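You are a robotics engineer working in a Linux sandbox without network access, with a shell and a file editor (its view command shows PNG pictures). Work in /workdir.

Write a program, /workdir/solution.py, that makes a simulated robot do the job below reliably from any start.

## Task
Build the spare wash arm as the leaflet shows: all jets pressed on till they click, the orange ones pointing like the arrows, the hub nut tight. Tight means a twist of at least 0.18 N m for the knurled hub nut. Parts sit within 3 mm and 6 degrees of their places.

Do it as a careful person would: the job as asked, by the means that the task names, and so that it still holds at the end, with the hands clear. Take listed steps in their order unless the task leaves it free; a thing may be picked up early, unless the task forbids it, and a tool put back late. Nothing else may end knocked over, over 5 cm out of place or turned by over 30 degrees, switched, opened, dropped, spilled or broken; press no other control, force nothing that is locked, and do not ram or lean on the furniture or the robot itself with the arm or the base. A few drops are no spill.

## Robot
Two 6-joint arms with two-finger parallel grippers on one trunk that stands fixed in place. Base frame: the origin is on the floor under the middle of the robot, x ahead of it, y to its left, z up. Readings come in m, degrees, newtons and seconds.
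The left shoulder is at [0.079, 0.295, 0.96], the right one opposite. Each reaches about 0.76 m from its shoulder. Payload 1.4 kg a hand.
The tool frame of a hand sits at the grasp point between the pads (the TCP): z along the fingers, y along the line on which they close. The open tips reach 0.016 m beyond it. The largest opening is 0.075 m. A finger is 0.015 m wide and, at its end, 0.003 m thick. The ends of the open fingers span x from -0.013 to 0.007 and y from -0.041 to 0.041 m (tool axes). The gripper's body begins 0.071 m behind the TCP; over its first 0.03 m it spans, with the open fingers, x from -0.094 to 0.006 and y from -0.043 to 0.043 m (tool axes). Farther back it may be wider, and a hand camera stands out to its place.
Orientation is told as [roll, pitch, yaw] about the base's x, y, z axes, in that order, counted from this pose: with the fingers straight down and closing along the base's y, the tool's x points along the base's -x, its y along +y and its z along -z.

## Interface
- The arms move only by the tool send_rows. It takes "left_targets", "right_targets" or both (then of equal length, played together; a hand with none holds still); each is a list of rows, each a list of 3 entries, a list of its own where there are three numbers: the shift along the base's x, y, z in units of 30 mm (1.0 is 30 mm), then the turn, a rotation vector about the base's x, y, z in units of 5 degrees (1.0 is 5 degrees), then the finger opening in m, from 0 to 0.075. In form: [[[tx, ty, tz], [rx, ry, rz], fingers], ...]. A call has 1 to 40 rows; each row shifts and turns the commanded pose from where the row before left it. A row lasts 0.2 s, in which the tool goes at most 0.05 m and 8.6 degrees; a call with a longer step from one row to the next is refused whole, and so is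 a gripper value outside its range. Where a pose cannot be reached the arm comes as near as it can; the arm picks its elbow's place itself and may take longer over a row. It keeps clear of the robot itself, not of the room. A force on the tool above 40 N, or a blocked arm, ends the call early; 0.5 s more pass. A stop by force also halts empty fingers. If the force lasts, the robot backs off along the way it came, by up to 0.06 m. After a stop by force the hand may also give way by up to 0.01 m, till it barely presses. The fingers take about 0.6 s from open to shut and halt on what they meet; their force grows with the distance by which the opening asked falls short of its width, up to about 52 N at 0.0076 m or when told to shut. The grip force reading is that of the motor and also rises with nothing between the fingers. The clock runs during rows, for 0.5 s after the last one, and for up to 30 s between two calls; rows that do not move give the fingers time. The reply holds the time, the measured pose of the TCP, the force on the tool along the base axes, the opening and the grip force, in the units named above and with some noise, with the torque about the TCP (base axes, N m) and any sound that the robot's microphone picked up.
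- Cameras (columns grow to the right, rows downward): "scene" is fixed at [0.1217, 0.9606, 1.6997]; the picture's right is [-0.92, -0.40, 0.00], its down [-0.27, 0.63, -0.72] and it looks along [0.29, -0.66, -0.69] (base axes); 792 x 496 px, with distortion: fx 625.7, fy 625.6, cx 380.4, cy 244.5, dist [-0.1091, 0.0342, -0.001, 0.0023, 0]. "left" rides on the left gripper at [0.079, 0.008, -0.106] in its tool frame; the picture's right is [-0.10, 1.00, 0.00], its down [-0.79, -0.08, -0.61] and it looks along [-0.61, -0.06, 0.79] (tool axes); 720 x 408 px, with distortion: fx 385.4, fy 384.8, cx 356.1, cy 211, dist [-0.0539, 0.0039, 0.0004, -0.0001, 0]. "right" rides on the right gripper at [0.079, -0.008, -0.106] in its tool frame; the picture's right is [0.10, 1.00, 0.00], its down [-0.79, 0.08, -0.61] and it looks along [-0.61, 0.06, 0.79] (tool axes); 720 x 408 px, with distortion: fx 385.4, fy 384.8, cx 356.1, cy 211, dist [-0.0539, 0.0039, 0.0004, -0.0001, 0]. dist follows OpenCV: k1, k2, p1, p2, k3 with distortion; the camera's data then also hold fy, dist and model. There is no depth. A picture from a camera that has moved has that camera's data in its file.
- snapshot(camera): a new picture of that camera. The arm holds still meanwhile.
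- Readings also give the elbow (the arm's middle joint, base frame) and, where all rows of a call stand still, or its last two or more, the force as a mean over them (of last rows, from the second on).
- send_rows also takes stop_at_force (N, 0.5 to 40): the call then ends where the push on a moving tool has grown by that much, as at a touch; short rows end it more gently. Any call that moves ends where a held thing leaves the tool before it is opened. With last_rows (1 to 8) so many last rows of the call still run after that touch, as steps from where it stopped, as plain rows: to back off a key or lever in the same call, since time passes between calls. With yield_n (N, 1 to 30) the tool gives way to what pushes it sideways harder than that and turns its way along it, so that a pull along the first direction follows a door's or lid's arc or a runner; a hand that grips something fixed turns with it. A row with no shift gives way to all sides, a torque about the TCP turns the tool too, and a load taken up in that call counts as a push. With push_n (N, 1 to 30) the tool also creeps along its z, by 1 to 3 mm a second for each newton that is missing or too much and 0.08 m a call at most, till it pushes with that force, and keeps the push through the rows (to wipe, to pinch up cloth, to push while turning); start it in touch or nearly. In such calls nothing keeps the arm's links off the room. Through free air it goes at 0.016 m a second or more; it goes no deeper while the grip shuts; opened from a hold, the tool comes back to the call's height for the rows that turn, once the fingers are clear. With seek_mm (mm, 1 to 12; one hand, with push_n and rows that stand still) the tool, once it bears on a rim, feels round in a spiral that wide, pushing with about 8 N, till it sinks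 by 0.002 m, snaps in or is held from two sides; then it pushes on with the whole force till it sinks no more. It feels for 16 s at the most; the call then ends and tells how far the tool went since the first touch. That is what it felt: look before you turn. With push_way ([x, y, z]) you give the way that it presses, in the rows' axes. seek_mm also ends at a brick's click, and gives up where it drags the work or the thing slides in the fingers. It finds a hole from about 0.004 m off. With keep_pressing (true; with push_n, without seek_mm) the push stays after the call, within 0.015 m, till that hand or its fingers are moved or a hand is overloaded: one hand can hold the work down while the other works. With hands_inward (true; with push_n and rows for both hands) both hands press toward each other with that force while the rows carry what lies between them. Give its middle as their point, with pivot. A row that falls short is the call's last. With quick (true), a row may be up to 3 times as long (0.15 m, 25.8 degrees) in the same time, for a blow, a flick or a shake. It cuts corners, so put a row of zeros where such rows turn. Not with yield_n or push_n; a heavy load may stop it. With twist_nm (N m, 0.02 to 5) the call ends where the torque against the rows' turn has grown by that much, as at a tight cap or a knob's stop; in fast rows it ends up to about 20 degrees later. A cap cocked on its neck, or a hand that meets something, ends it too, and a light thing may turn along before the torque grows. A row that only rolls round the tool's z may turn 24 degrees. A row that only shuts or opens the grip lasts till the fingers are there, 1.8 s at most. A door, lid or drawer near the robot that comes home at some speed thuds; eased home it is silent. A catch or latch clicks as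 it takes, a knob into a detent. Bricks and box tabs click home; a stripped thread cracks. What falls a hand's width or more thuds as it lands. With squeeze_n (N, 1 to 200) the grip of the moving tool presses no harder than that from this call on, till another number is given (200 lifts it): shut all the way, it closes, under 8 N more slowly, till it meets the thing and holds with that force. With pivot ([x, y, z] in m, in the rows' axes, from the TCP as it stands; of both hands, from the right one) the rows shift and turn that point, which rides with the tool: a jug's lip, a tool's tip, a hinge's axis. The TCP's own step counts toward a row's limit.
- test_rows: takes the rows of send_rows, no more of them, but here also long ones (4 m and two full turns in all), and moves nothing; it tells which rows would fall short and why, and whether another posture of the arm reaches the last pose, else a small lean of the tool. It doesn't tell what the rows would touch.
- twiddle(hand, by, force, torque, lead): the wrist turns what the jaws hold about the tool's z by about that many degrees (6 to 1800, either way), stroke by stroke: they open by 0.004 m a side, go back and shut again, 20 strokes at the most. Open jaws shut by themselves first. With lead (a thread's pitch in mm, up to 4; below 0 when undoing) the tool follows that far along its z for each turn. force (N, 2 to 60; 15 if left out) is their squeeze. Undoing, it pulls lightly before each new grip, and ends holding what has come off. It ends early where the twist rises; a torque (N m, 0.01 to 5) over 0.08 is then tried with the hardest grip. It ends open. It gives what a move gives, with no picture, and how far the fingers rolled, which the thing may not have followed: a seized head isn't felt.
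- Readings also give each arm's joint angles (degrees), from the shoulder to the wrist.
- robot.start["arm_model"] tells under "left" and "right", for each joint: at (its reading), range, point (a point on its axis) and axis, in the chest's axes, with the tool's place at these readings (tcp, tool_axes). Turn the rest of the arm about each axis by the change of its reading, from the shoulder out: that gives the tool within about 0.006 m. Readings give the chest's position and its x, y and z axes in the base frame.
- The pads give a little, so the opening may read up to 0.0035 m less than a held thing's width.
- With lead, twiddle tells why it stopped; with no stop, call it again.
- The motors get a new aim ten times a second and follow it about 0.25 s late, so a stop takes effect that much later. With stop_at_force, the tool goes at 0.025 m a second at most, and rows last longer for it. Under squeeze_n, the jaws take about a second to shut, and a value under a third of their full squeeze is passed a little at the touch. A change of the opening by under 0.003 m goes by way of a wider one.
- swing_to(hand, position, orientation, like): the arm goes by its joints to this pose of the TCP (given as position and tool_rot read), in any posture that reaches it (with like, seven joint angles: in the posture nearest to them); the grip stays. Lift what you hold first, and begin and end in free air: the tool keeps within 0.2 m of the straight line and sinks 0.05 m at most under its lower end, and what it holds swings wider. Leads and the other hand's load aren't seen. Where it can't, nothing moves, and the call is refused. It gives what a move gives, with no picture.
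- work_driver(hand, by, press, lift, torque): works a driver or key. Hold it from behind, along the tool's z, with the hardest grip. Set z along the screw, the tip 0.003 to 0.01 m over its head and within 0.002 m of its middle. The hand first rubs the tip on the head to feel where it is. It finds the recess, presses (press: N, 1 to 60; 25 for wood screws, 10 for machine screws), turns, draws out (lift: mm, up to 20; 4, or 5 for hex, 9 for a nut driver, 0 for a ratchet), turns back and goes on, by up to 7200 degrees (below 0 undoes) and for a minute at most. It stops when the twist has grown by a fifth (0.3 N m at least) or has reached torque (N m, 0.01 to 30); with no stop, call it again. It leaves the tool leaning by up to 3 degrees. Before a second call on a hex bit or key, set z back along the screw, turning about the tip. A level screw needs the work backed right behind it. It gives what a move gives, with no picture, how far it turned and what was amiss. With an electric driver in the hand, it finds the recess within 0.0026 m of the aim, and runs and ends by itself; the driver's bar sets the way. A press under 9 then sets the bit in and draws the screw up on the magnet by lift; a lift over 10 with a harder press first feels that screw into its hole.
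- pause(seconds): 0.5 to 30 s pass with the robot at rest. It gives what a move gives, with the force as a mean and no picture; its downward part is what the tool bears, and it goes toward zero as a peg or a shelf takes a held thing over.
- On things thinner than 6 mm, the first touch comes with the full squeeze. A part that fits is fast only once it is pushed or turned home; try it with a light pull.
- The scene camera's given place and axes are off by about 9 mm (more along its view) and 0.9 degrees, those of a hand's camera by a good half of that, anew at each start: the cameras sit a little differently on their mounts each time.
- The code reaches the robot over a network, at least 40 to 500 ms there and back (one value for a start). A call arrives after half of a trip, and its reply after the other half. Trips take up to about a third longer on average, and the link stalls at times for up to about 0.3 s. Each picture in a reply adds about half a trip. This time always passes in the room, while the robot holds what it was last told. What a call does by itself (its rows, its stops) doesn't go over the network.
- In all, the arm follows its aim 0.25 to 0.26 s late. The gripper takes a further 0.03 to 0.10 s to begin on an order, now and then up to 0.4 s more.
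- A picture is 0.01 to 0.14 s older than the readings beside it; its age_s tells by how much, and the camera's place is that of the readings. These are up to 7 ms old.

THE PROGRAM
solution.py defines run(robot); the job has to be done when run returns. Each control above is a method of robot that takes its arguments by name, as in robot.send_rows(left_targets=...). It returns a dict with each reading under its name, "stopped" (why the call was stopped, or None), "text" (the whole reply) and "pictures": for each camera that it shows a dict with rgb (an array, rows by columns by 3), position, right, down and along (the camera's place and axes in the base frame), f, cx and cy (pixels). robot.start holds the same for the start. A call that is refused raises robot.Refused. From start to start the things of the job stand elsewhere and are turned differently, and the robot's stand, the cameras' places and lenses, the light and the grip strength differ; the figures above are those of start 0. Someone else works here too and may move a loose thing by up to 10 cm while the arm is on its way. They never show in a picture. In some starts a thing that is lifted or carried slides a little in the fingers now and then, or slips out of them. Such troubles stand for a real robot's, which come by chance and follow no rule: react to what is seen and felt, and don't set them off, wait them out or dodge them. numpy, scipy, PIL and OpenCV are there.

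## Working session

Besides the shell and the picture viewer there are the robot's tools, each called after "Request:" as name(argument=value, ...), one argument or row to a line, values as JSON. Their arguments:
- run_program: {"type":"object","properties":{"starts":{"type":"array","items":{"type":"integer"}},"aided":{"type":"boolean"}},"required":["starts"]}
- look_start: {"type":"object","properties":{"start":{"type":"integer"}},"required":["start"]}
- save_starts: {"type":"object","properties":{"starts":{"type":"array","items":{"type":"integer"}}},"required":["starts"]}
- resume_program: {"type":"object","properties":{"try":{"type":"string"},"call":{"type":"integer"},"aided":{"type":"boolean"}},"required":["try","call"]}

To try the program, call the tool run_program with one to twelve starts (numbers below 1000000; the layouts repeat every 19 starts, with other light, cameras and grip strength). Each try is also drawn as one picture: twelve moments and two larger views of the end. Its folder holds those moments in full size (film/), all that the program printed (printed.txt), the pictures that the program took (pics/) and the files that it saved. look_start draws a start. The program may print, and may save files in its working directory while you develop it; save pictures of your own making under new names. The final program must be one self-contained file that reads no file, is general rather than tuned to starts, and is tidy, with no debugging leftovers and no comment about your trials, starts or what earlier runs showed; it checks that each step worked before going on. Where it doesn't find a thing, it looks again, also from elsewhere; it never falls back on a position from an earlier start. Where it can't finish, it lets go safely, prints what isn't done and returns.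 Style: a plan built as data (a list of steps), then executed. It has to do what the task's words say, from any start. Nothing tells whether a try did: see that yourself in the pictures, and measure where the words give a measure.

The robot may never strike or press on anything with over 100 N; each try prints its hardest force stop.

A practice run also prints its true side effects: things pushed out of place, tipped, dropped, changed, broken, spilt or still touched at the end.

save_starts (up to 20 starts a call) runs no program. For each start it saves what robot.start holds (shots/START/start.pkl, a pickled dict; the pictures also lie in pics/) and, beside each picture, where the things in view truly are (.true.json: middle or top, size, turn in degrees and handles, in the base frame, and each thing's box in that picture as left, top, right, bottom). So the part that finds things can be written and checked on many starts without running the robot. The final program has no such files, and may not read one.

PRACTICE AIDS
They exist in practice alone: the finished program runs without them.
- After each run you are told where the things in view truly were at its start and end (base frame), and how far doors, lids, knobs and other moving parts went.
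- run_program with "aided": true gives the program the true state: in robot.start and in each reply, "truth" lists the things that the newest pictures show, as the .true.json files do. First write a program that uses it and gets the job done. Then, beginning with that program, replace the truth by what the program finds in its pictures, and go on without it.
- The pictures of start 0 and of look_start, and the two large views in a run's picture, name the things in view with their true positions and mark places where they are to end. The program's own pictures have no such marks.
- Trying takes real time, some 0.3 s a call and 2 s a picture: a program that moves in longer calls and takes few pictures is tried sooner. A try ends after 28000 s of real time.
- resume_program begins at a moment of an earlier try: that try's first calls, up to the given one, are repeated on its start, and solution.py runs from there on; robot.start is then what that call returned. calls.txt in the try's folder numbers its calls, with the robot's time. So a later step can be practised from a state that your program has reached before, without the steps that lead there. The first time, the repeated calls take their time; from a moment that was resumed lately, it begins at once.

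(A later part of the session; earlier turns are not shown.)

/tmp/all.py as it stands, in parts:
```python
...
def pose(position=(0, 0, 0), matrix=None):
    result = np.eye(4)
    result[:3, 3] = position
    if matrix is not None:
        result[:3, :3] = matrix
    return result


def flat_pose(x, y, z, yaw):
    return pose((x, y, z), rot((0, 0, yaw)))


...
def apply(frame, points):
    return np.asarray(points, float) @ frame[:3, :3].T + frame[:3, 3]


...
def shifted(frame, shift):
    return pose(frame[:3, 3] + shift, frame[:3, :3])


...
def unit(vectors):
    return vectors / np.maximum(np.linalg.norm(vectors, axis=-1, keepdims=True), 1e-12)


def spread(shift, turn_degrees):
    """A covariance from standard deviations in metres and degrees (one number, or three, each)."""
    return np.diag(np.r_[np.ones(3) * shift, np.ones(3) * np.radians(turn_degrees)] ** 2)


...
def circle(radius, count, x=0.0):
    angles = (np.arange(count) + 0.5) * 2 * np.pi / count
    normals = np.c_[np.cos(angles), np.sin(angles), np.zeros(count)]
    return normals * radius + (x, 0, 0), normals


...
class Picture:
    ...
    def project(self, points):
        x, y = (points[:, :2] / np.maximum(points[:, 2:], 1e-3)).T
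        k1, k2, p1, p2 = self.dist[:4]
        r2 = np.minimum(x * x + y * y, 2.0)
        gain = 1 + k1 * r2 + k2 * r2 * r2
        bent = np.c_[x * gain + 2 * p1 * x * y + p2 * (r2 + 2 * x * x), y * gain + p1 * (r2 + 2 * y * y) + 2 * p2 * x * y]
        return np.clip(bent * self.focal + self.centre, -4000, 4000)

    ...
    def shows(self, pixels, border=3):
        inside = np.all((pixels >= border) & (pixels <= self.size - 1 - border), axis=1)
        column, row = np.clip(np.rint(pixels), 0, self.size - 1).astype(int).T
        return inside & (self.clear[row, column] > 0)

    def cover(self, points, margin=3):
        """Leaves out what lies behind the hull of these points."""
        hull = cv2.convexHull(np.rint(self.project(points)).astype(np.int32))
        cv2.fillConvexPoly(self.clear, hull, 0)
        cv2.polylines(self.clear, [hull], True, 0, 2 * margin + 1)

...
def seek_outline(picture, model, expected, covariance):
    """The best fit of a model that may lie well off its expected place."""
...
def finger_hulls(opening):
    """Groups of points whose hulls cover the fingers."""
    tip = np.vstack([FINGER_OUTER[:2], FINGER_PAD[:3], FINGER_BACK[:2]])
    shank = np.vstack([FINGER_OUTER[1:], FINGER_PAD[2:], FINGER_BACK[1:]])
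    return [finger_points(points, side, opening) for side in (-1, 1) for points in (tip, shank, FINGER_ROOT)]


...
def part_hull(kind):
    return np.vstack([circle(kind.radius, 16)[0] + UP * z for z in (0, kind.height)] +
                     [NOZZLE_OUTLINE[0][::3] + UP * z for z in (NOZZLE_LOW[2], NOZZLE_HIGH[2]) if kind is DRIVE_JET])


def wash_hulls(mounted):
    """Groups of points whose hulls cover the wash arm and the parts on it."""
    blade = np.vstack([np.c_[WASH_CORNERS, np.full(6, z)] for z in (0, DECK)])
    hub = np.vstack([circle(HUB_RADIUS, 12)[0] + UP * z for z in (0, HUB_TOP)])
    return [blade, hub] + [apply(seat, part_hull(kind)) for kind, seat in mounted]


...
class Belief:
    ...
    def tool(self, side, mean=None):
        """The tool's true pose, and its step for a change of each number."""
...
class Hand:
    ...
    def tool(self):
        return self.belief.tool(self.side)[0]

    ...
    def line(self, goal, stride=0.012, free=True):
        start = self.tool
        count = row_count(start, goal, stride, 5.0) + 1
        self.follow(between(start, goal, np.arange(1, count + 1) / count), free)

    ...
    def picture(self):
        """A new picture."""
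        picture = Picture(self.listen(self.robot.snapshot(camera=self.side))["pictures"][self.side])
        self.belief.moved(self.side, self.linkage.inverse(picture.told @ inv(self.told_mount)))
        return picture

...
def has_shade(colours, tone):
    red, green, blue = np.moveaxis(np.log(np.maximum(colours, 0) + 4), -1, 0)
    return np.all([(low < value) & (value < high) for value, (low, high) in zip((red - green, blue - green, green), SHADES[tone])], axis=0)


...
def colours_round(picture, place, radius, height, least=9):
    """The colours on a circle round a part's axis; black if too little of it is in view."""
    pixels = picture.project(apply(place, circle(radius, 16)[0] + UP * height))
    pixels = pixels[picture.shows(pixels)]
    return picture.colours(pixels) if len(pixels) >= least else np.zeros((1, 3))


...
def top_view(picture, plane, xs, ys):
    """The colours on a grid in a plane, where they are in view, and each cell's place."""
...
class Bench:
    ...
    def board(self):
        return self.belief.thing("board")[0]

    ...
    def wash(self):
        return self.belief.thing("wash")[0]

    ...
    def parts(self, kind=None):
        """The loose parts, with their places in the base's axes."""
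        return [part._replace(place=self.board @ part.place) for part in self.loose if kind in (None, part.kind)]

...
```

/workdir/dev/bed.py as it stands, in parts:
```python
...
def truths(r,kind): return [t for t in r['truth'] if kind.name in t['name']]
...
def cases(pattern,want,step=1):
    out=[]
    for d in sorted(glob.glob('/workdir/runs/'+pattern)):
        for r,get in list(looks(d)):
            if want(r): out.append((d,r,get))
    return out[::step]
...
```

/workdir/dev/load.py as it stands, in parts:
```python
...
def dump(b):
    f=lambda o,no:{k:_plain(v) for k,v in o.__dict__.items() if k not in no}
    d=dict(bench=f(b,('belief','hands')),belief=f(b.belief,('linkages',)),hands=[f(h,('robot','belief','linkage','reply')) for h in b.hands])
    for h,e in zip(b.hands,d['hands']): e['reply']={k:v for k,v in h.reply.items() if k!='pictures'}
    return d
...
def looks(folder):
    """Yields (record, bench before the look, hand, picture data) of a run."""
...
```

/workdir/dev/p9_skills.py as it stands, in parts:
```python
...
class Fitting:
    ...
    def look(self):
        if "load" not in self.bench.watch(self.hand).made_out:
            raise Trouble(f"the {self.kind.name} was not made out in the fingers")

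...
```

Request:
run_program(
  starts=[4,20,27,33,34,19,21,26,29,32,54,36],
  aided=true,
)

```text
start 4: the program ran to its end; ended at 853 s after 496 calls; force stops 0; side effects: none; picture: runs/020_start4/film.png
truly, at the start (base frame, m): drive jet middle [0.324, 0.096, 0.756], turned 21.0 degrees; slip ring middle [0.36, 0.306, 0.752], turned -46.0 degrees; bearing collar middle [0.4, 0.07, 0.754], turned -90.0 degrees; hub seal middle [0.441, -0.056, 0.752], turned -165.0 degrees; round jet middle [0.391, -0.027, 0.756], turned -137.0 degrees; round jet middle [0.526, 0.312, 0.756], turned -80.0 degrees; round jet middle [0.328, 0.029, 0.756], turned -178.0 degrees; round jet middle [0.327, -0.074, 0.756], turned -27.0 degrees; drive jet middle [0.443, 0.165, 0.756], turned 58.0 degrees; knurled hub nut middle [0.308, -0.023, 0.756], turned 101.0 degrees; green work board middle [0.48, 0.05, 0.744], turned -90.0 degrees; spare wash arm middle [0.515, 0.05, 0.778], turned -90.0 degrees
truly, at the end (base frame, m): drive jet middle [0.495, -0.049, 0.772], turned -91.0 degrees; slip ring middle [0.504, 0.125, 0.768], turned -69.0 degrees; bearing collar middle [0.504, 0.126, 0.778], turned -55.0 degrees; hub seal middle [0.504, 0.126, 0.788], turned 169.0 degrees; round jet middle [0.503, 0.06, 0.772], turned -127.0 degrees; round jet middle [0.507, 0.243, 0.772], turned -77.0 degrees; round jet middle [0.506, 0.19, 0.772], turned -170.0 degrees; round jet middle [0.502, 0.007, 0.772], turned -40.0 degrees; drive jet middle [0.514, 0.3, 0.772], turned 89.0 degrees; knurled hub nut middle [0.504, 0.125, 0.8], turned 108.0 degrees; spare wash arm middle [0.504, 0.125, 0.778], turned -91.0 degrees; green work board middle [0.48, 0.05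, 0.744], turned -90.0 degrees
before 0.06135292354557992 -89.7002438471109
time_s: 391.9
left_position: [0.2831, 0.3622, 0.9865]
left_tool_rot: [0.7, -2.6, 0.4]
left_ft_force: [0.7, -0.1, 0.5]
left_wrist_torque: [-0.01, -0.04, 0.0]
left_grip_width: 0.0317
left_finger_force: 0.0
left_joint angles: [-13.1, -2.0, 0.0, 104.8, 74.6, 90.1, -12.6]
left_elbow: [0.0713, 0.3005, 1.2271]
right_position: [0.521, -0.1198, 0.7839]
right_tool_rot: [1.1, -7.6, 9.2]
right_ft_force: [-1.7, -0.8, -0.8]
right_wrist_torque: [-0.02, -0.05, -0.13]
right_grip_width: 0.0179
right_finger_force: 50.5
right_joint angles: [20.5, 64.2, 0.0, 50.4, 57.8, 90.4, 11.2]
right_elbow: [0.3004, -0.2099, 1.0741]
right joints allow a turn about the tool's z of: [110.0, -130.0]
chest position: [-0.0002, 0.0, 0.96]
chest axes: [[1.0, 0.0, 0.0], [0.0, 1.0, 0.0], [0.0, 0.0, 1.0]]
after -0.13872456582376827 -81.46688453295657
before -0.01372443486567141 -81.3857762968133
time_s: 413.0
left_position: [0.283, 0.3622, 0.9865]
left_tool_rot: [0.7, -2.6, 0.4]
left_ft_force: [0.2, 0.6, 0.5]
left_wrist_torque: [0.01, -0.01, 0.03]
left_grip_width: 0.0317
left_finger_force: 0.1
left_joint angles: [-13.1, -2.1, 0.0, 104.8, 74.6, 90.1, -12.6]
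left_elbow: [0.0713, 0.3005, 1.2271]
right_position: [0.5193, -0.1222, 0.7859]
right_tool_rot: [1.0, -11.5, -0.2]
right_ft_force: [-0.2, 0.7, 0.7]
right_wrist_torque: [0.06, -0.09, 0.22]
right_grip_width: 0.0176
right_finger_force: 50.2
right_joint angles: [20.4, 58.1, 0.0, 61.6, 49.2, 93.1, 20.3]
right_elbow: [0.2889, -0.2175, 1.098]
right joints allow a turn about the tool's z of: [90.0, -140.0]
chest position: [-0.0002, 0.0, 0.96]
chest axes: [[1.0, 0.0, 0.0], [0.0, 1.0, 0.0], [0.0, 0.0, 1.0]]
after -0.49983038748921654 -89.5118041827024
The hub nut holds 0.50 N m.
end 496 calls 105 pics 1455 s real 102 cpu; votes 25227

start 20: the program ran to its end; ended at 936 s after 561 calls; force stops 0; side effects: none; picture: runs/020_start20/film.png
truly, at the start (base frame, m): drive jet middle [0.386, 0.209, 0.756], turned -176.0 degrees; slip ring middle [0.369, 0.07, 0.752], turned 112.0 degrees; bearing collar middle [0.491, 0.108, 0.754], turned -83.0 degrees; hub seal middle [0.449, -0.325, 0.752], turned 162.0 degrees; round jet middle [0.534, 0.242, 0.749], turned -177.0 degrees; round jet middle [0.505, -0.097, 0.756], turned -102.0 degrees; round jet middle [0.564, -0.328, 0.756], turned 115.0 degrees; round jet middle [0.473, -0.162, 0.756], turned 88.0 degrees; drive jet middle [0.536, -0.385, 0.748], turned -149.0 degrees; knurled hub nut middle [0.36, -0.321, 0.756], turned 44.0 degrees; green work board middle [0.53, -0.05, 0.744], turned -90.0 degrees; spare wash arm middle [0.565, -0.05, 0.778], turned -90.0 degrees
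truly, at the end (base frame, m): drive jet middle [0.478, 0.086, 0.772], turned 89.0 degrees; slip ring middle [0.473, -0.089, 0.768], turned 63.0 degrees; bearing collar middle [0.473, -0.088, 0.778], turned -132.0 degrees; hub seal middle [0.473, -0.089, 0.788], turned 148.0 degrees; round jet middle [0.473, 0.029, 0.772], turned 97.0 degrees; round jet middle [0.473, -0.024, 0.772], turned -90.0 degrees; round jet middle [0.473, -0.207, 0.772], turned 134.0 degrees; round jet middle [0.473, -0.154, 0.772], turned 90.0 degrees; drive jet middle [0.468, -0.264, 0.772], turned -90.0 degrees; knurled hub nut middle [0.473, -0.089, 0.809], turned 76.0 degrees; spare wash arm middle [0.473, -0.089, 0.778], turned -90.0 degrees; green work board middle [0.53, -0.05, 0.744], turned -90.0 degrees; leaflet middle [0.884, 0.066, 0.873], turned -80.0 degrees
120 the round jet did not go on
254 the drive jet does not lie as noted
372 the slip ring slipped out of the fingers
499 the hub nut does not lie as noted
531 the nut is not seen on the hub
535 the nut is not seen on the hub
539 the nut is not seen on the hub
543 the nut is not seen on the hub
547 the nut is not seen on the hub
551 the nut is not seen on the hub
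555 the nut is not seen on the hub
559 the nut is not seen on the hub
NOT DONE tighten the hub nut
end 561 calls 131 pics 1516 s real 124 cpu; votes 27080

start 27: the program ran to its end; ended at 730 s after 464 calls; force stops 0; side effects: none; picture: runs/020_start27/film.png
truly, at the start (base frame, m): drive jet middle [0.544, 0.165, 0.756], turned -71.0 degrees; slip ring middle [0.556, 0.425, 0.744], turned -105.0 degrees; bearing collar middle [0.521, -0.223, 0.746], turned -72.0 degrees; hub seal middle [0.441, 0.017, 0.752], turned -161.0 degrees; round jet middle [0.544, 0.21, 0.756], turned -97.0 degrees; round jet middle [0.391, 0.25, 0.749], turned -87.0 degrees; round jet middle [0.522, 0.008, 0.756], turned -103.0 degrees; round jet middle [0.468, -0.085, 0.756], turned 116.0 degrees; drive jet middle [0.508, -0.084, 0.756], turned 8.0 degrees; knurled hub nut middle [0.468, 0.122, 0.756], turned -130.0 degrees; green work board middle [0.58, 0.1, 0.744], turned -90.0 degrees; spare wash arm middle [0.615, 0.1, 0.778], turned -90.0 degrees
truly, at the end (base frame, m): drive jet middle [0.504, 0.344, 0.772], turned 88.0 degrees; slip ring middle [0.498, 0.169, 0.768], turned -134.0 degrees; bearing collar middle [0.498, 0.169, 0.778], turned -29.0 degrees; hub seal middle [0.498, 0.169, 0.788], turned -168.0 degrees; round jet middle [0.498, 0.234, 0.772], turned -119.0 degrees; round jet middle [0.498, 0.287, 0.772], turned 131.0 degrees; round jet middle [0.497, 0.104, 0.772], turned -93.0 degrees; round jet middle [0.496, 0.051, 0.772], turned 120.0 degrees; drive jet middle [0.491, -0.006, 0.772], turned -90.0 degrees; knurled hub nut middle [0.497, 0.169, 0.809], turned -115.0 degrees; spare wash arm middle [0.497, 0.169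, 0.778], turned -90.0 degrees; green work board middle [0.58, 0.1, 0.744], turned -90.0 degrees; leaflet middle [0.939, 0.128, 0.873], turned -86.0 degrees
182 the round jet does not lie as noted
434 the nut is not seen on the hub
438 the nut is not seen on the hub
442 the nut is not seen on the hub
446 the nut is not seen on the hub
450 the nut is not seen on the hub
454 the nut is not seen on the hub
458 the nut is not seen on the hub
462 the nut is not seen on the hub
NOT DONE tighten the hub nut
end 464 calls 115 pics 1161 s real 105 cpu; votes 23930

start 33: the program ran to its end; ended at 731 s after 432 calls; force stops 0; side effects: none; picture: runs/020_start33/film.png
truly, at the start (base frame, m): drive jet middle [0.437, 0.244, 0.756], turned 56.0 degrees; slip ring middle [0.526, 0.185, 0.752], turned -14.0 degrees; bearing collar middle [0.509, 0.385, 0.746], turned 1.0 degrees; hub seal middle [0.421, 0.02, 0.752], turned 71.0 degrees; round jet middle [0.439, 0.167, 0.756], turned 1.0 degrees; round jet middle [0.416, 0.349, 0.749], turned -1.0 degrees; round jet middle [0.635, -0.2, 0.756], turned -161.0 degrees; round jet middle [0.591, -0.209, 0.756], turned -147.0 degrees; drive jet middle [0.51, -0.163, 0.756], turned 81.0 degrees; knurled hub nut middle [0.556, -0.287, 0.748], turned -78.0 degrees
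truly, at the end (base frame, m): drive jet middle [0.445, 0.126, 0.772], turned 90.0 degrees; bearing collar middle [0.443, -0.05, 0.778], turned -49.0 degrees; hub seal middle [0.443, -0.05, 0.788], turned 73.0 degrees; round jet middle [0.442, 0.016, 0.772], turned 0.0 degrees; round jet middle [0.441, 0.069, 0.772], turned -33.0 degrees; round jet middle [0.444, -0.114, 0.772], turned -138.0 degrees; round jet middle [0.445, -0.167, 0.772], turned -145.0 degrees; drive jet middle [0.441, -0.224, 0.772], turned -88.0 degrees; knurled hub nut middle [0.443, -0.049, 0.809], turned -49.0 degrees; spare wash arm middle [0.443, -0.049, 0.778], turned -89.0 degrees; green work board middle [0.58, 0.05, 0.744], turned -90.0 degrees
402 the nut is not seen on the hub
406 the nut is not seen on the hub
410 the nut is not seen on the hub
414 the nut is not seen on the hub
418 the nut is not seen on the hub
422 the nut is not seen on the hub
426 the nut is not seen on the hub
430 the nut is not seen on the hub
NOT DONE tighten the hub nut
end 432 calls 105 pics 1155 s real 97 cpu; votes 19371

start 34: the program ran to its end; ended at 658 s after 412 calls; force stops 0; side effects: none; picture: runs/020_start34/film.png
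truly, at the start (base frame, m): drive jet middle [0.5, 0.241, 0.756], turned 151.0 degrees; slip ring middle [0.334, 0.037, 0.752], turned -163.0 degrees; bearing collar middle [0.421, -0.102, 0.754], turned -49.0 degrees; hub seal middle [0.34, -0.052, 0.752], turned -113.0 degrees; round jet middle [0.434, -0.015, 0.756], turned 166.0 degrees; round jet middle [0.302, 0.265, 0.756], turned 33.0 degrees; round jet middle [0.388, -0.262, 0.756], turned 119.0 degrees; round jet middle [0.433, -0.303, 0.749], turned 178.0 degrees; drive jet middle [0.48, -0.358, 0.748], turned 167.0 degrees; knurled hub nut middle [0.319, -0.124, 0.756], turned 104.0 degrees; green work board middle [0.48, 0.0, 0.744], turned -90.0 degrees; spare wash arm middle [0.515, 0.0, 0.778], turned -90.0 degrees
truly, at the end (base frame, m): drive jet middle [0.488, 0.282, 0.772], turned 89.0 degrees; slip ring middle [0.392, 0.12, 0.752], turned -125.0 degrees; bearing collar middle [0.421, -0.102, 0.754], turned -49.0 degrees; hub seal middle [0.34, -0.052, 0.752], turned -113.0 degrees; round jet middle [0.482, 0.172, 0.772], turned 176.0 degrees; round jet middle [0.482, 0.225, 0.772], turned 54.0 degrees; round jet middle [0.481, 0.042, 0.772], turned 137.0 degrees; round jet middle [0.481, -0.011, 0.772], turned -20.0 degrees; drive jet middle [0.475, -0.068, 0.772], turned -89.0 degrees; knurled hub nut middle [0.319, -0.124, 0.756], turned 104.0 degrees; spare wash arm middle [0.481, 0.107, 0.778], turned -90.0 degrees; green work board middle [0.48, 0.0, 0.744], turned -90.0 degrees
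250 the slip ring does not sit on its place
270 the slip ring does not sit on its place
290 the slip ring does not sit on its place
312 the slip ring does not sit on its place
330 the slip ring does not sit on its place
348 the slip ring stuck on the hub
384 the slip ring does not sit on its place
402 the slip ring stuck on the hub
NOT DONE put on the slip ring
end 412 calls 97 pics 1100 s real 90 cpu; votes 24319

start 19: the program ran to its end; ended at 971 s after 463 calls; force stops 0; side effects: none; picture: runs/020_start19/film.png
truly, at the start (base frame, m): drive jet middle [0.38, 0.006, 0.756], turned -131.0 degrees; slip ring middle [0.548, 0.338, 0.75], turned 109.0 degrees; bearing collar middle [0.537, 0.422, 0.746], turned 105.0 degrees; hub seal middle [0.46, 0.04, 0.752], turned -99.0 degrees; round jet middle [0.494, 0.22, 0.756], turned 46.0 degrees; round jet middle [0.382, 0.287, 0.756], turned 94.0 degrees; round jet middle [0.498, -0.049, 0.756], turned 63.0 degrees; round jet middle [0.362, -0.101, 0.756], turned 6.0 degrees; drive jet middle [0.344, 0.061, 0.754], turned 113.0 degrees; knurled hub nut middle [0.37, 0.134, 0.756], turned -5.0 degrees; green work board middle [0.53, 0.05, 0.744], turned -90.0 degrees; spare wash arm middle [0.565, 0.05, 0.778], turned -90.0 degrees
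truly, at the end (base frame, m): drive jet middle [0.472, 0.282, 0.772], turned 88.0 degrees; slip ring middle [0.462, 0.107, 0.768], turned -13.0 degrees; bearing collar middle [0.462, 0.107, 0.778], turned 62.0 degrees; hub seal middle [0.462, 0.107, 0.788], turned -84.0 degrees; round jet middle [0.464, 0.172, 0.772], turned 34.0 degrees; round jet middle [0.466, 0.225, 0.772], turned 80.0 degrees; round jet middle [0.461, 0.042, 0.772], turned 60.0 degrees; round jet middle [0.46, -0.011, 0.772], turned 2.0 degrees; drive jet middle [0.453, -0.068, 0.772], turned -91.0 degrees; knurled hub nut middle [0.463, 0.107, 0.803], turned 37.0 degrees; spare wash arm middle [0.463, 0.107, 0.778], turned -91.0 degrees; green work board middle [0.531, 0.05, 0.744], turned -90.0 degrees; leaflet middle [0.845, 0.048, 0.873], turned -94.0 degrees
281 the slip ring stuck on the hub
405 the nut is not seen on the hub
418 the nut is not seen on the hub
422 the nut is not seen on the hub
426 the nut is not seen on the hub
430 the nut is not seen on the hub
434 the nut is not seen on the hub
449 the nut is not seen on the hub
461 the nut is not seen on the hub
NOT DONE tighten the hub nut
end 463 calls 111 pics 1444 s real 116 cpu; votes 16459

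start 21: the program ran to its end; ended at 759 s after 438 calls; force stops 0; side effects: none; picture: runs/020_start21/film.png
truly, at the start (base frame, m): drive jet middle [0.413, 0.227, 0.756], turned 71.0 degrees; slip ring middle [0.467, 0.116, 0.752], turned 89.0 degrees; bearing collar middle [0.527, 0.288, 0.752], turned -36.0 degrees; hub seal middle [0.444, 0.042, 0.752], turned -93.0 degrees; round jet middle [0.461, 0.266, 0.756], turned -100.0 degrees; round jet middle [0.388, 0.031, 0.751], turned -50.0 degrees; round jet middle [0.416, -0.331, 0.748], turned -54.0 degrees; round jet middle [0.423, -0.231, 0.756], turned -164.0 degrees; drive jet middle [0.515, -0.122, 0.756], turned 122.0 degrees; knurled hub nut middle [0.526, 0.061, 0.756], turned 1.0 degrees; green work board middle [0.58, 0.0, 0.744], turned -90.0 degrees; spare wash arm middle [0.615, 0.0, 0.778], turned -90.0 degrees
truly, at the end (base frame, m): drive jet middle [0.501, 0.018, 0.772], turned 90.0 degrees; slip ring middle [0.498, -0.157, 0.768], turned 62.0 degrees; bearing collar middle [0.498, -0.156, 0.778], turned -170.0 degrees; hub seal middle [0.498, -0.157, 0.788], turned -81.0 degrees; round jet middle [0.496, -0.039, 0.772], turned -119.0 degrees; round jet middle [0.497, -0.092, 0.772], turned -87.0 degrees; round jet middle [0.498, -0.274, 0.772], turned -42.0 degrees; round jet middle [0.498, -0.222, 0.772], turned -150.0 degrees; drive jet middle [0.494, -0.332, 0.772], turned -89.0 degrees; knurled hub nut middle [0.497, -0.157, 0.809], turned 1.0 degrees; spare wash arm middle [0.497, -0.157, 0.778], turned -89.0 degrees; green work board middle [0.58, 0.0, 0.744], turned -90.0 degrees
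31 the hub nut does not lie as noted
408 the nut is not seen on the hub
412 the nut is not seen on the hub
416 the nut is not seen on the hub
420 the nut is not seen on the hub
424 the nut is not seen on the hub
428 the nut is not seen on the hub
432 the nut is not seen on the hub
436 the nut is not seen on the hub
NOT DONE tighten the hub nut
end 438 calls 110 pics 1218 s real 125 cpu; votes 20036

start 26: the program ran to its end; ended at 955 s after 535 calls; force stops 0; side effects: none; picture: runs/020_start26/film.png
truly, at the start (base frame, m): drive jet middle [0.534, -0.03, 0.756], turned -98.0 degrees; slip ring middle [0.413, 0.001, 0.752], turned 116.0 degrees; bearing collar middle [0.419, -0.123, 0.754], turned -74.0 degrees; hub seal middle [0.397, -0.28, 0.751], turned -79.0 degrees; round jet middle [0.499, 0.149, 0.756], turned 95.0 degrees; round jet middle [0.547, 0.23, 0.748], turned -131.0 degrees; round jet middle [0.493, -0.459, 0.748], turned -18.0 degrees; round jet middle [0.504, -0.132, 0.756], turned -148.0 degrees; drive jet middle [0.453, -0.361, 0.756], turned -47.0 degrees; knurled hub nut middle [0.538, -0.205, 0.756], turned -164.0 degrees; green work board middle [0.58, -0.1, 0.744], turned -90.0 degrees; spare wash arm middle [0.615, -0.1, 0.778], turned -90.0 degrees
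truly, at the end (base frame, m): drive jet middle [0.502, 0.025, 0.772], turned 90.0 degrees; bearing collar middle [0.498, -0.15, 0.778], turned -53.0 degrees; hub seal middle [0.498, -0.15, 0.788], turned -37.0 degrees; round jet middle [0.497, -0.085, 0.772], turned 61.0 degrees; round jet middle [0.496, -0.032, 0.772], turned -149.0 degrees; knurled hub nut middle [0.497, -0.15, 0.809], turned -154.0 degrees; spare wash arm middle [0.497, -0.15, 0.778], turned -90.0 degrees; green work board middle [0.58, -0.1, 0.744], turned -90.0 degrees; leaflet middle [0.917, -0.029, 0.873], turned -92.0 degrees
100 the round jet does not lie as noted
113 the fingers did not get down to the round jet
329 the slip ring does not sit on its place
347 the slip ring stuck on the hub
379 the slip ring stuck on the hub
505 the nut is not seen on the hub
509 the nut is not seen on the hub
513 the nut is not seen on the hub
517 the nut is not seen on the hub
521 the nut is not seen on the hub
525 the nut is not seen on the hub
529 the nut is not seen on the hub
533 the nut is not seen on the hub
NOT DONE tighten the hub nut
end 535 calls 129 pics 1513 s real 118 cpu; votes 30797

start 29: the program ran to its end; ended at 897 s after 506 calls; force stops 0; side effects: none; picture: runs/020_start29/film.png
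truly, at the start (base frame, m): drive jet middle [0.336, 0.095, 0.748], turned -23.0 degrees; slip ring middle [0.361, 0.17, 0.752], turned 141.0 degrees; bearing collar middle [0.372, 0.288, 0.754], turned 164.0 degrees; hub seal middle [0.399, 0.034, 0.752], turned 31.0 degrees; round jet middle [0.513, 0.293, 0.756], turned -70.0 degrees; round jet middle [0.564, 0.388, 0.748], turned -155.0 degrees; round jet middle [0.506, -0.053, 0.756], turned -179.0 degrees; round jet middle [0.398, -0.115, 0.756], turned -89.0 degrees; drive jet middle [0.385, -0.181, 0.756], turned -131.0 degrees; knurled hub nut middle [0.382, -0.237, 0.754], turned -1.0 degrees; green work board middle [0.53, 0.05, 0.744], turned -90.0 degrees; spare wash arm middle [0.565, 0.05, 0.778], turned -90.0 degrees
truly, at the end (base frame, m): drive jet middle [0.473, 0.274, 0.772], turned 89.0 degrees; slip ring middle [0.468, 0.099, 0.768], turned 129.0 degrees; bearing collar middle [0.468, 0.1, 0.778], turned 133.0 degrees; hub seal middle [0.468, 0.099, 0.788], turned 20.0 degrees; round jet middle [0.468, 0.164, 0.772], turned -91.0 degrees; round jet middle [0.467, 0.217, 0.772], turned -176.0 degrees; round jet middle [0.468, 0.034, 0.772], turned 174.0 degrees; round jet middle [0.468, -0.019, 0.772], turned -100.0 degrees; drive jet middle [0.463, -0.076, 0.772], turned -90.0 degrees; knurled hub nut middle [0.382, -0.237, 0.754], turned -1.0 degrees; green work board middle [0.53, 0.05, 0.744], turned -90.0 degrees; spare wash arm middle [0.468, 0.099, 0.778], turned -90.0 degrees
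106 the round jet does not lie as noted
374 the hub nut does not lie as noted
393 the hub nut does not lie as noted
412 the hub nut does not lie as noted
431 the hub nut does not lie as noted
450 the hub nut does not lie as noted
469 the hub nut does not lie as noted
486 the hub nut does not lie as noted
505 the hub nut does not lie as noted
NOT DONE put on the hub nut
end 506 calls 142 pics 1367 s real 137 cpu; votes 32968

start 32: the program ran to its end; ended at 814 s after 480 calls; force stops 0; side effects: none; picture: runs/020_start32/film.png
truly, at the start (base frame, m): drive jet middle [0.505, 0.28, 0.756], turned -65.0 degrees; slip ring middle [0.331, 0.123, 0.752], turned -5.0 degrees; bearing collar middle [0.411, 0.135, 0.754], turned -9.0 degrees; hub seal middle [0.305, -0.027, 0.752], turned 81.0 degrees; round jet middle [0.381, 0.37, 0.748], turned 65.0 degrees; round jet middle [0.324, 0.071, 0.756], turned -19.0 degrees; round jet middle [0.528, -0.242, 0.748], turned -59.0 degrees; round jet middle [0.431, -0.05, 0.756], turned 112.0 degrees; drive jet middle [0.388, 0.015, 0.756], turned 137.0 degrees; knurled hub nut middle [0.307, -0.229, 0.754], turned -14.0 degrees; green work board middle [0.48, 0.05, 0.744], turned -90.0 degrees; spare wash arm middle [0.515, 0.05, 0.778], turned -90.0 degrees
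truly, at the end (base frame, m): drive jet middle [0.492, 0.293, 0.772], turned 89.0 degrees; slip ring middle [0.484, 0.118, 0.768], turned 3.0 degrees; bearing collar middle [0.484, 0.119, 0.778], turned -9.0 degrees; hub seal middle [0.485, 0.119, 0.788], turned 119.0 degrees; round jet middle [0.486, 0.236, 0.772], turned 43.0 degrees; round jet middle [0.485, 0.183, 0.772], turned 29.0 degrees; round jet middle [0.484, 0.0, 0.772], turned -122.0 degrees; round jet middle [0.484, 0.053, 0.772], turned 122.0 degrees; knurled hub nut middle [0.307, -0.23, 0.754], turned -14.0 degrees; green work board middle [0.48, 0.05, 0.744], turned -90.0 degrees; spare wash arm middle [0.485, 0.118, 0.778], turned -91.0 degrees
360 the hub nut does not lie as noted
377 the hub nut does not lie as noted
394 the hub nut does not lie as noted
411 the hub nut does not lie as noted
428 the hub nut does not lie as noted
445 the hub nut does not lie as noted
462 the hub nut does not lie as noted
479 the hub nut does not lie as noted
NOT DONE put on the hub nut
end 480 calls 135 pics 1299 s real 150 cpu; votes 28717

start 54: the program ran to its end; ended at 1312 s after 723 calls; force stops 0; side effects: none; picture: runs/020_start54/film.png
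truly, at the start (base frame, m): drive jet middle [0.636, 0.241, 0.756], turned -133.0 degrees; slip ring middle [0.541, 0.352, 0.744], turned 159.0 degrees; bearing collar middle [0.473, 0.069, 0.754], turned -9.0 degrees; hub seal middle [0.511, 0.184, 0.752], turned 127.0 degrees; round jet middle [0.476, 0.132, 0.756], turned 84.0 degrees; round jet middle [0.589, 0.298, 0.748], turned -60.0 degrees; round jet middle [0.555, 0.057, 0.756], turned -148.0 degrees; round jet middle [0.457, 0.005, 0.756], turned -52.0 degrees; drive jet middle [0.466, -0.194, 0.756], turned 86.0 degrees; knurled hub nut middle [0.589, -0.286, 0.754], turned 165.0 degrees; green work board middle [0.63, 0.0, 0.744], turned -90.0 degrees
truly, at the end (base frame, m): bearing collar middle [0.488, 0.108, 0.778], turned 1.0 degrees; hub seal middle [0.488, 0.108, 0.788], turned 85.0 degrees; round jet middle [0.488, 0.042, 0.772], turned -171.0 degrees; round jet middle [0.488, -0.011, 0.772], turned -72.0 degrees; drive jet middle [0.483, -0.068, 0.772], turned -89.0 degrees; knurled hub nut middle [0.522, -0.24, 0.756], turned -68.0 degrees; green work board middle [0.63, 0.0, 0.744], turned -90.0 degrees; spare wash arm middle [0.488, 0.107, 0.778], turned -90.0 degrees
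534 the hub seal did not go on
575 the hub nut does not lie as noted
608 the hub nut does not lie as noted
627 the hub nut does not lie as noted
646 the hub nut does not lie as noted
665 the hub nut does not lie as noted
684 the hub nut does not lie as noted
703 the hub nut does not lie as noted
722 the hub nut does not lie as noted
NOT DONE put on the hub nut
end 723 calls 188 pics 1881 s real 155 cpu; votes 33841

start 36: the program ran to its end; ended at 783 s after 489 calls; force stops 0; side effects: none; picture: runs/020_start36/film.png
truly, at the start (base frame, m): drive jet middle [0.408, 0.35, 0.756], turned -178.0 degrees; slip ring middle [0.551, 0.427, 0.744], turned 114.0 degrees; bearing collar middle [0.408, 0.065, 0.754], turned -16.0 degrees; hub seal middle [0.447, 0.179, 0.752], turned 155.0 degrees; round jet middle [0.451, 0.349, 0.756], turned 110.0 degrees; round jet middle [0.553, -0.007, 0.756], turned -172.0 degrees; round jet middle [0.413, 0.125, 0.756], turned 133.0 degrees; round jet middle [0.446, -0.172, 0.756], turned -40.0 degrees; drive jet middle [0.57, -0.139, 0.756], turned -163.0 degrees; knurled hub nut middle [0.489, -0.057, 0.756], turned 31.0 degrees; green work board middle [0.58, 0.1, 0.744], turned -90.0 degrees; spare wash arm middle [0.615, 0.1, 0.778], turned -90.0 degrees
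truly, at the end (base frame, m): drive jet middle [0.486, 0.304, 0.772], turned 90.0 degrees; slip ring middle [0.48, 0.129, 0.768], turned 83.0 degrees; bearing collar middle [0.481, 0.129, 0.778], turned -17.0 degrees; hub seal middle [0.481, 0.129, 0.788], turned 153.0 degrees; round jet middle [0.481, 0.247, 0.772], turned 115.0 degrees; round jet middle [0.481, 0.064, 0.772], turned -172.0 degrees; round jet middle [0.481, 0.194, 0.772], turned 134.0 degrees; round jet middle [0.481, 0.011, 0.772], turned -29.0 degrees; drive jet middle [0.476, -0.046, 0.772], turned -89.0 degrees; knurled hub nut middle [0.433, -0.12, 0.756], turned 41.0 degrees; spare wash arm middle [0.481, 0.129, 0.778], turned -90.0 degrees; green work board middle [0.58, 0.1, 0.744], turned -90.0 degrees
60 the round jet does not lie as noted
369 the hub nut does not lie as noted
386 the hub nut does not lie as noted
403 the hub nut does not lie as noted
420 the hub nut does not lie as noted
437 the hub nut does not lie as noted
454 the hub nut does not lie as noted
471 the hub nut does not lie as noted
488 the hub nut does not lie as noted
NOT DONE put on the hub nut
end 489 calls 143 pics 1214 s real 116 cpu; votes 34418
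```

```bash
cd /workdir/runs; python - <<'E'
import cv2,glob,numpy as np
fs=['020_start20/o0531','020_start27/o0434','020_start19/o0405','020_start29/o0374','020_start54/o0608','020_start36/o0369']
ims=[cv2.resize(cv2.imread(glob.glob(f+'*')[0]),None,fx=.55,fy=.55,interpolation=cv2.INTER_AREA) for f in fs]
cv2.imwrite('/tmp/a.png',np.vstack([np.hstack(ims[i:i+2]) for i in (0,2,4)]))
E
sed -n '/put on the hub nut/,$p' 020_start36/log.txt | grep -v look_at | head -20 | cut -c1-170; sed -n '/put on the hub nut/,$p' 020_start29/log.txt | grep -v look_at| head -12 | cut -c1-170
```

```text
put on the hub nut [367 calls 574s cpu 88]
  pick 367 left hub nut flat 0.89 [ 433.25 -124.83  748.91] h0 cost 1.6 y-50 t25 -> y-31 t25 False
  TROUBLE 369 the hub nut does not lie as noted
    inspect 372 hub nut None 44.0 []
    inspect 372 hub nut None 50.4 []
    inspect 372 hub nut None 56.8 []
    inspect 372 hub nut None 60.0 []
  pick 383 left hub nut flat 0.84 [ 433.71 -124.85  748.79] h-0 cost 2.1 y-50 t25 -> y-31 t25 False
  TROUBLE 386 the hub nut does not lie as noted
    inspect 389 hub nut None 44.0 []
    inspect 389 hub nut None 50.4 []
    inspect 389 hub nut None 56.8 []
    inspect 389 hub nut None 60.0 []
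  pick 400 left hub nut flat 0.85 [ 433.4  -124.7   748.99] h-0 cost 2.1 y-50 t25 -> y-31 t25 False
  TROUBLE 403 the hub nut does not lie as noted
    inspect 406 hub nut None 44.0 []
    inspect 406 hub nut None 50.4 []
    inspect 406 hub nut None 56.8 []
    inspect 406 hub nut None 60.0 []
  pick 417 left hub nut flat 0.83 [ 433.52 -124.82  748.96] h-0 cost 2.1 y-50 t25 -> y-31 t25 False
put on the hub nut [369 calls 604s cpu 79]
  pick 369 right hub nut leaning 0.86 [ 379.15 -237.15  749.35] h-95 cost 2.9 y85 t10 -> y30 t-10 [381.46 -53.41 748.96]
      fit 374 board 0.72 53 2.5
  TROUBLE 374 the hub nut does not lie as noted
    inspect 378 hub nut None 44.0 []
    inspect 378 hub nut None 50.4 []
    inspect 378 hub nut None 56.8 []
    inspect 378 hub nut None 60.0 []
  pick 389 right hub nut leaning 0.86 [ 378.58 -239.03  749.99] h-94 cost 2.3 y86 t10 -> y30 t-10 [380.94 -53.78 749.34]
      fit 393 board 0.71 55 1.4
  TROUBLE 393 the hub nut does not lie as noted
    inspect 397 hub nut None 44.0 []
```

View /tmp/a.png

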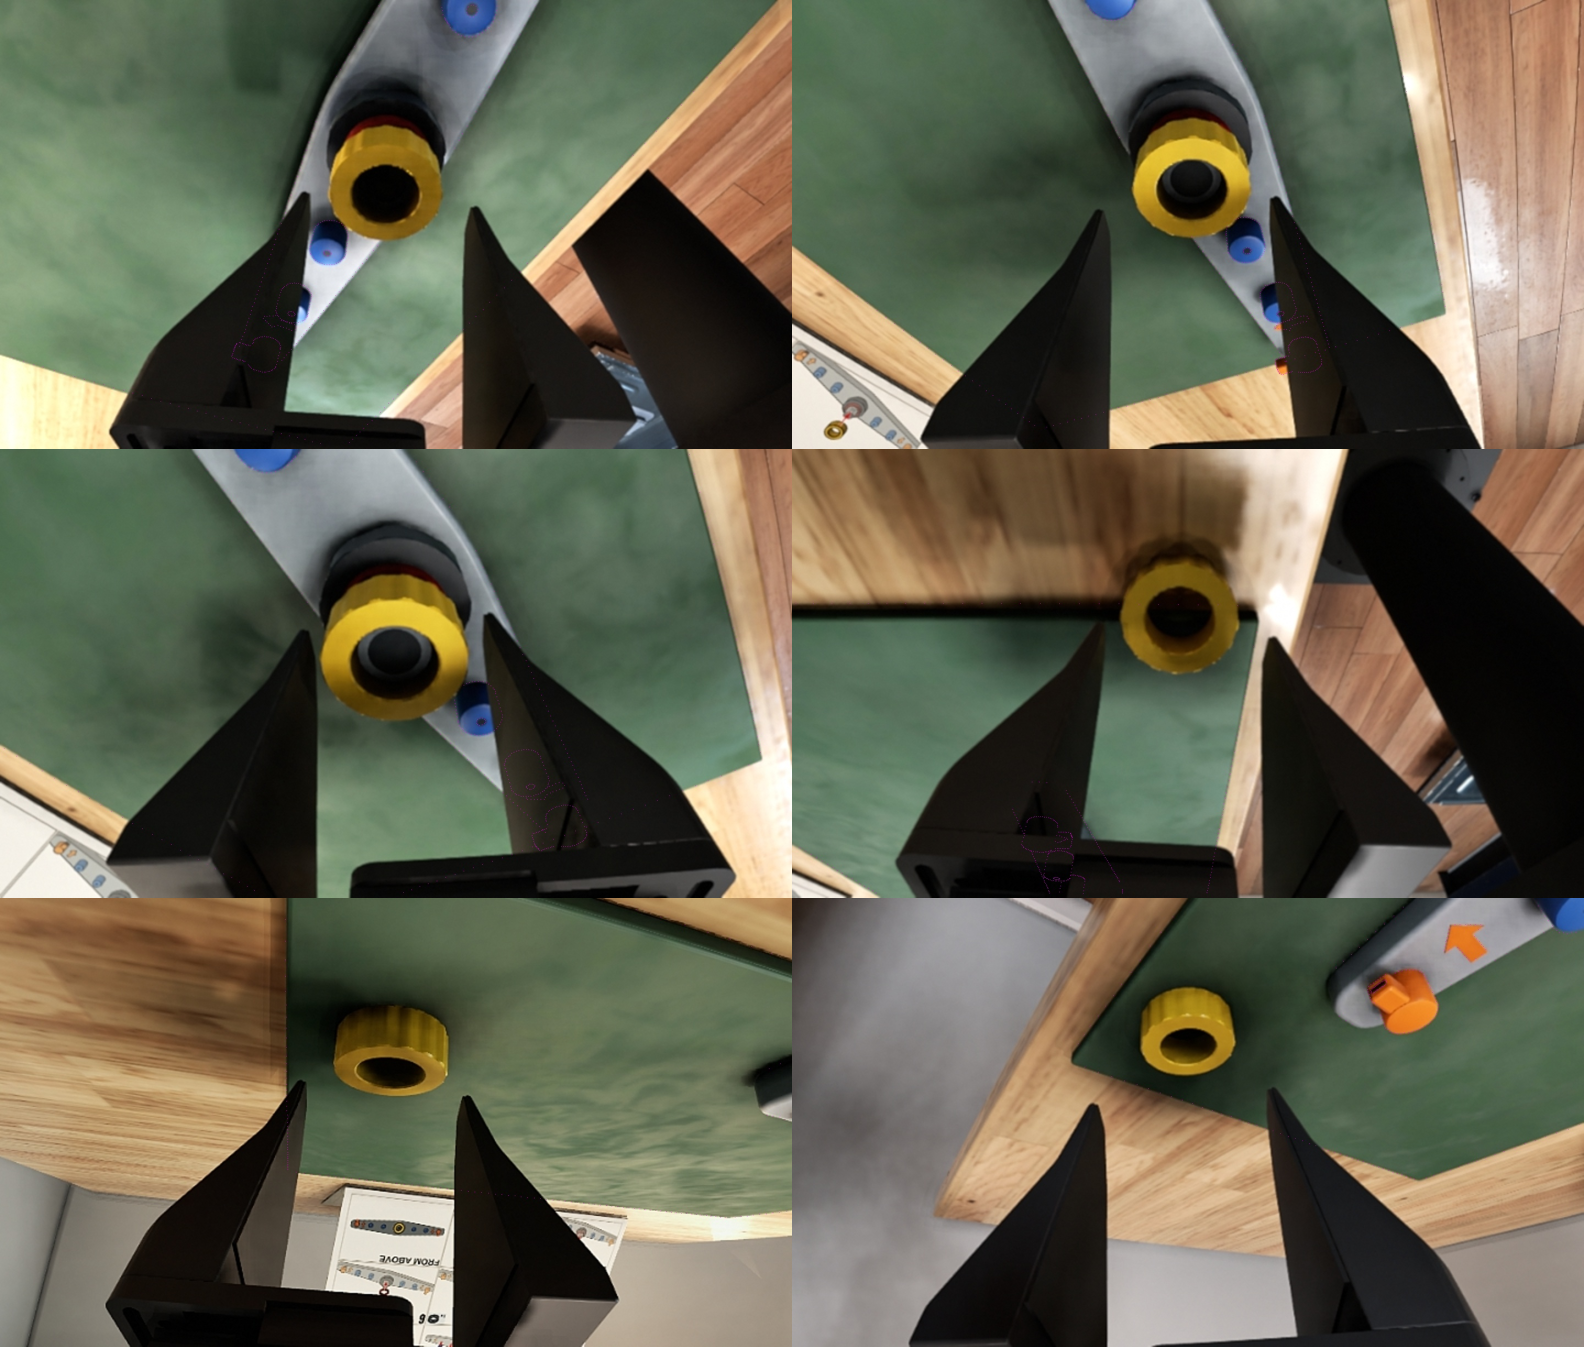

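```bash
cd /workdir/dev; cat > t35.py <<'E'
exec(open('/workdir/dev/bed.py').read())
old=looks_right
def looks_right(p,k,pl,least=9):
    r=old(p,k,pl,least);c=colours_round(p,pl,(k.radius+k.bore)/2,k.height,least);l=np.log(c+4);print('   looks',r,len(c),np.median(c,0),np.percentile(l[:,0]-l[:,1],[10,50,90]),np.percentile(l[:,2]-l[:,1],[10,50,90]),np.median(l[:,1]).round(2));return r
of=fit_outline
for d,n in (('20',531),('27',434),('19',405),('33',402),('21',408),('26',505),('29',374),('54',608),('36',369),('32',360)):
    _,r,get=cases('020_start'+d,lambda r:r['n']==n)[0];b,h=get();p=b.look(h);print(d,n)
    if b.mounted[-1][0] is NUT:
        ex=inv(p.camera)@b.wash@b.mounted[-1][1];f=seek_outline(p,partial(part_edges,NUT),ex,spread((.0008,.0008,.004),(1,1,.1)));print('  ',f.support,f.strain,gap(ex,f.place)[:3]*1e3);looks_right(p,NUT,f.place)
    else:
        q=b.parts(NUT)[0];f=seek_outline(p,partial(part_edges,NUT),inv(p.camera)@q.place,spread((.004,.004,.001),(3,3,.1)));print('  ',f.support,f.strain);looks_right(p,NUT,f.place)
E
python t35.py
```

```text
20 531
   0.8509626742252288 1.62027335494058 [0.97 0.84 0.07]
   looks 0.0 16 [143.42 106.16  20.06] [0.29 0.3  0.3 ] [-1.71 -1.54 -1.41] 4.7
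27 434
   0.8582753071329318 0.8165716702631869 [ 0.59 -0.25  0.38]
   looks 0.0 16 [199.9  157.06  34.34] [0.16 0.24 0.29] [-1.64 -1.44 -1.17] 5.08
19 405
   0.8470817280053311 1.0367532754623872 [ 0.47 -0.28 -1.42]
   looks 0.0 16 [168.32 128.84  25.13] [0.15 0.26 0.3 ] [-1.83 -1.38 -1.2 ] 4.89
33 402
   0.8644503548493652 0.8311669911385815 [0.38 0.53 0.25]
   looks 0.0 16 [136.99  99.8   17.26] [0.29 0.31 0.31] [-1.84 -1.56 -1.4 ] 4.64
21 408
   0.841018608336327 0.8679510187828968 [ 0.65  0.19 -0.07]
   looks 0.0 16 [145.35 111.54  22.36] [0.24 0.25 0.26] [-1.65 -1.49 -1.41] 4.75
26 505
   0.8230695547374193 1.2395286083397574 [0.86 0.36 0.  ]
   looks 0.0 16 [108.87  83.27  19.95] [0.24 0.26 0.28] [-1.45 -1.29 -0.98] 4.47
29 374
   0.6747500180914302 1.1176174709424966
   looks 0.0 16 [112.2   86.27  15.31] [0.25 0.26 0.28] [-1.74 -1.56 -1.42] 4.5
54 608
   0.8604606494070398 0.30645305099078446
   looks 0.0 16 [140.73 102.55  27.85] [0.25 0.29 0.31] [-1.32 -1.18 -0.98] 4.67
36 369
   0.9348022066038142 1.1557487915606424
   looks 0.0 16 [177.04 135.4   28.57] [0.25 0.26 0.28] [-1.47 -1.45 -1.43] 4.94
32 360
   0.6805215877132428 1.9744234766891389
   looks 0.0 16 [200.47 146.46  33.86] [0.21 0.31 0.34] [-1.48 -1.37 -1.08] 5.01
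```

```bash
cd /workdir/dev; cat > t36.py <<'E'
exec(open('/workdir/dev/bed.py').read())
import json
out=[]
for d in sorted(glob.glob('/workdir/runs/020_*')+glob.glob('/workdir/runs/018_*'))[int(sys.argv[1])::2]:
  L=list(looks(d))
  for (r,get),(r2,get2) in list(zip(L,L[1:]))[::2]:
    b,h=get();B=[t for t in r['truth'] if 'board' in t['name']]
    if not B or r['n']<8: continue
    p=h.picture();p.camera=h.tool@h.mount
    for hull in finger_hulls(h.width): p.cover(apply(inv(h.mount),hull))
    if h.load: p.cover(apply(inv(h.mount)@h.load.place,part_hull(h.load.kind)),8)
    for hull in wash_hulls(b.mounted)[1:2]: p.cover(apply(inv(p.camera)@b.wash,hull),3)
    B=b.board@inv(flat_pose(*B[0]['centre'][:2],0.748,np.radians(B[0]['yaw'])))
    for k in STOCK:
      for t in truths(r,k):
        if t['tilt'] or t['centre'][2]>(0.773 if not k.bore else 0.76) and k is not NUT or h.load and h.load.kind is k: continue
        pl=inv(p.camera)@B@flat_pose(*t['centre'],np.radians(t['yaw']-90))@pose((-0.0055*(k is DRIVE_JET),0,-k.height/2))
        if not(0.05<pl[2,3]<0.45) or not p.shows(p.project(apply(pl,part_hull(k)))).mean()>0.8: continue
        f=seek_outline(p,partial(part_edges,k),pl,spread((0.002,0.002,0.001),(0.2,0.2,2)))
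        if f.support<0.55: continue
        c=colours_round(p,f.place,(k.radius+k.bore)/2,k.height) if k.bore else colours_round(p,f.place,.006,.008)
        if len(c)>1: out.append((d[-9:],r['n'],k.name,c,f.support,unit(inv(f.place)[:3,3])[2]))
    xs=np.arange(-.45,.45,.03);col,sh,pts=top_view(p,shifted(b.board,-UP*.008),np.r_[-.45:-.3:.02,.31:.45:.02],np.arange(-.15,.15,.03))
    if sh.sum()>5: out.append((d[-9:],r['n'],'wood',col[sh],1,1))
pickle.dump(out,open(f'/tmp/col{sys.argv[1]}.pkl','wb'))
E
python t36.py 0 & python t36.py 1; wait; cat > t37.py <<'E'
exec(open('/workdir/dev/bed.py').read())
D=pickle.load(open('/tmp/col0.pkl','rb'))+pickle.load(open('/tmp/col1.pkl','rb'))
for name in [k.name for k in STOCK]+['wood']:
    S=[x for x in D if x[2]==name];m=np.array([np.median(np.log(x[3]+4),0) for x in S]);q=[0,1,10,50,90,99,100]
    print(name,len(S));print('  r/g',np.percentile(m[:,0]-m[:,1],q),' b/g',np.percentile(m[:,2]-m[:,1],q),' g',np.percentile(m[:,1],q))
    k=[k for k in STOCK if k.name==name]
    if k:
        sh=np.array([has_shade(x[3],k[0].tone).mean() for x in S]);print('  fail',np.mean(sh<(0.6 if k[0].bore else .35)).round(3),'support',np.percentile([x[4] for x in S],q))
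im=np.full((900,900,3),255,np.uint8);cols={'hub nut':(0,200,200),'wood':(40,80,120),'drive jet':(0,120,255),'hub seal':(0,0,200),'round jet':(255,0,0),'slip ring':(180,180,180),'bearing collar':(0,0,0)}
for x in D:
    l=np.median(np.log(x[3]+4),0);cv2.circle(im,(int(300+250*(l[0]-l[1])),int(300-250*(l[2]-l[1]))),2,cols[x[2]],-1)
for v in np.arange(-2,2.5,.5): cv2.line(im,(int(300+250*v),0),(int(300+250*v),900),(220,220,220));cv2.line(im,(0,int(300+250*v)),(900,int(300+250*v)),(220,220,220))
cv2.imwrite('/tmp/a.png',im)
E
python t37.py
```

```text
hub nut 177
  r/g [-0.    0.01  0.07  0.12  0.25  0.3   0.32]  b/g [-1.63 -1.56 -1.44 -1.21 -0.81 -0.57 -0.09]  g [4.26 4.47 4.9  5.29 5.46 5.55 5.56]
  fail 0.13 support [0.62 0.74 0.82 0.89 0.96 0.97 0.98]
bearing collar 131
  r/g [-0.21 -0.2  -0.16 -0.08  0.01  0.06  0.08]  b/g [-0.1  -0.08 -0.01  0.08  0.13  0.18  0.19]  g [3.41 3.41 3.86 4.22 4.55 4.78 5.06]
  fail 0.0 support [0.56 0.61 0.75 0.86 0.92 0.95 0.95]
hub seal 189
  r/g [0.39 0.77 0.87 1.16 1.44 1.57 1.6 ]  b/g [-0.43 -0.4  -0.27 -0.2  -0.17 -0.09 -0.09]  g [3.33 3.37 3.66 4.1  4.4  4.52 4.77]
  fail 0.005 support [0.64 0.67 0.77 0.84 0.92 0.95 0.96]
slip ring 78
  r/g [-0.04 -0.04 -0.01  0.01  0.05  0.07  0.08]  b/g [-0.12 -0.1  -0.07 -0.04 -0.    0.    0.02]  g [5.08 5.22 5.37 5.5  5.56 5.56 5.56]
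  fail 0.0 support [0.55 0.55 0.65 0.8  0.94 0.98 0.98]
round jet 1482
  r/g [-1.27 -1.16 -0.97 -0.76 -0.45 -0.28 -0.13]  b/g [0.26 0.38 0.52 0.66 0.77 0.84 0.92]  g [2.86 3.47 3.86 4.32 4.6  4.74 4.96]
  fail 0.0 support [0.77 0.86 0.92 0.97 0.98 0.99 0.99]
drive jet 626
  r/g [0.32 0.4  0.48 0.71 0.94 1.05 1.16]  b/g [-1.83 -1.69 -1.48 -1.2  -0.93 -0.76 -0.66]  g [3.32 3.58 4.07 4.63 5.   5.11 5.16]
  fail 0.0 support [0.59 0.72 0.87 0.95 0.97 0.98 0.99]
wood 915
  r/g [0.   0.02 0.11 0.17 0.25 0.32 0.42]  b/g [-0.53 -0.47 -0.38 -0.29 -0.21 -0.11 -0.01]  g [4.3  4.61 4.98 5.21 5.39 5.5  5.55]
```

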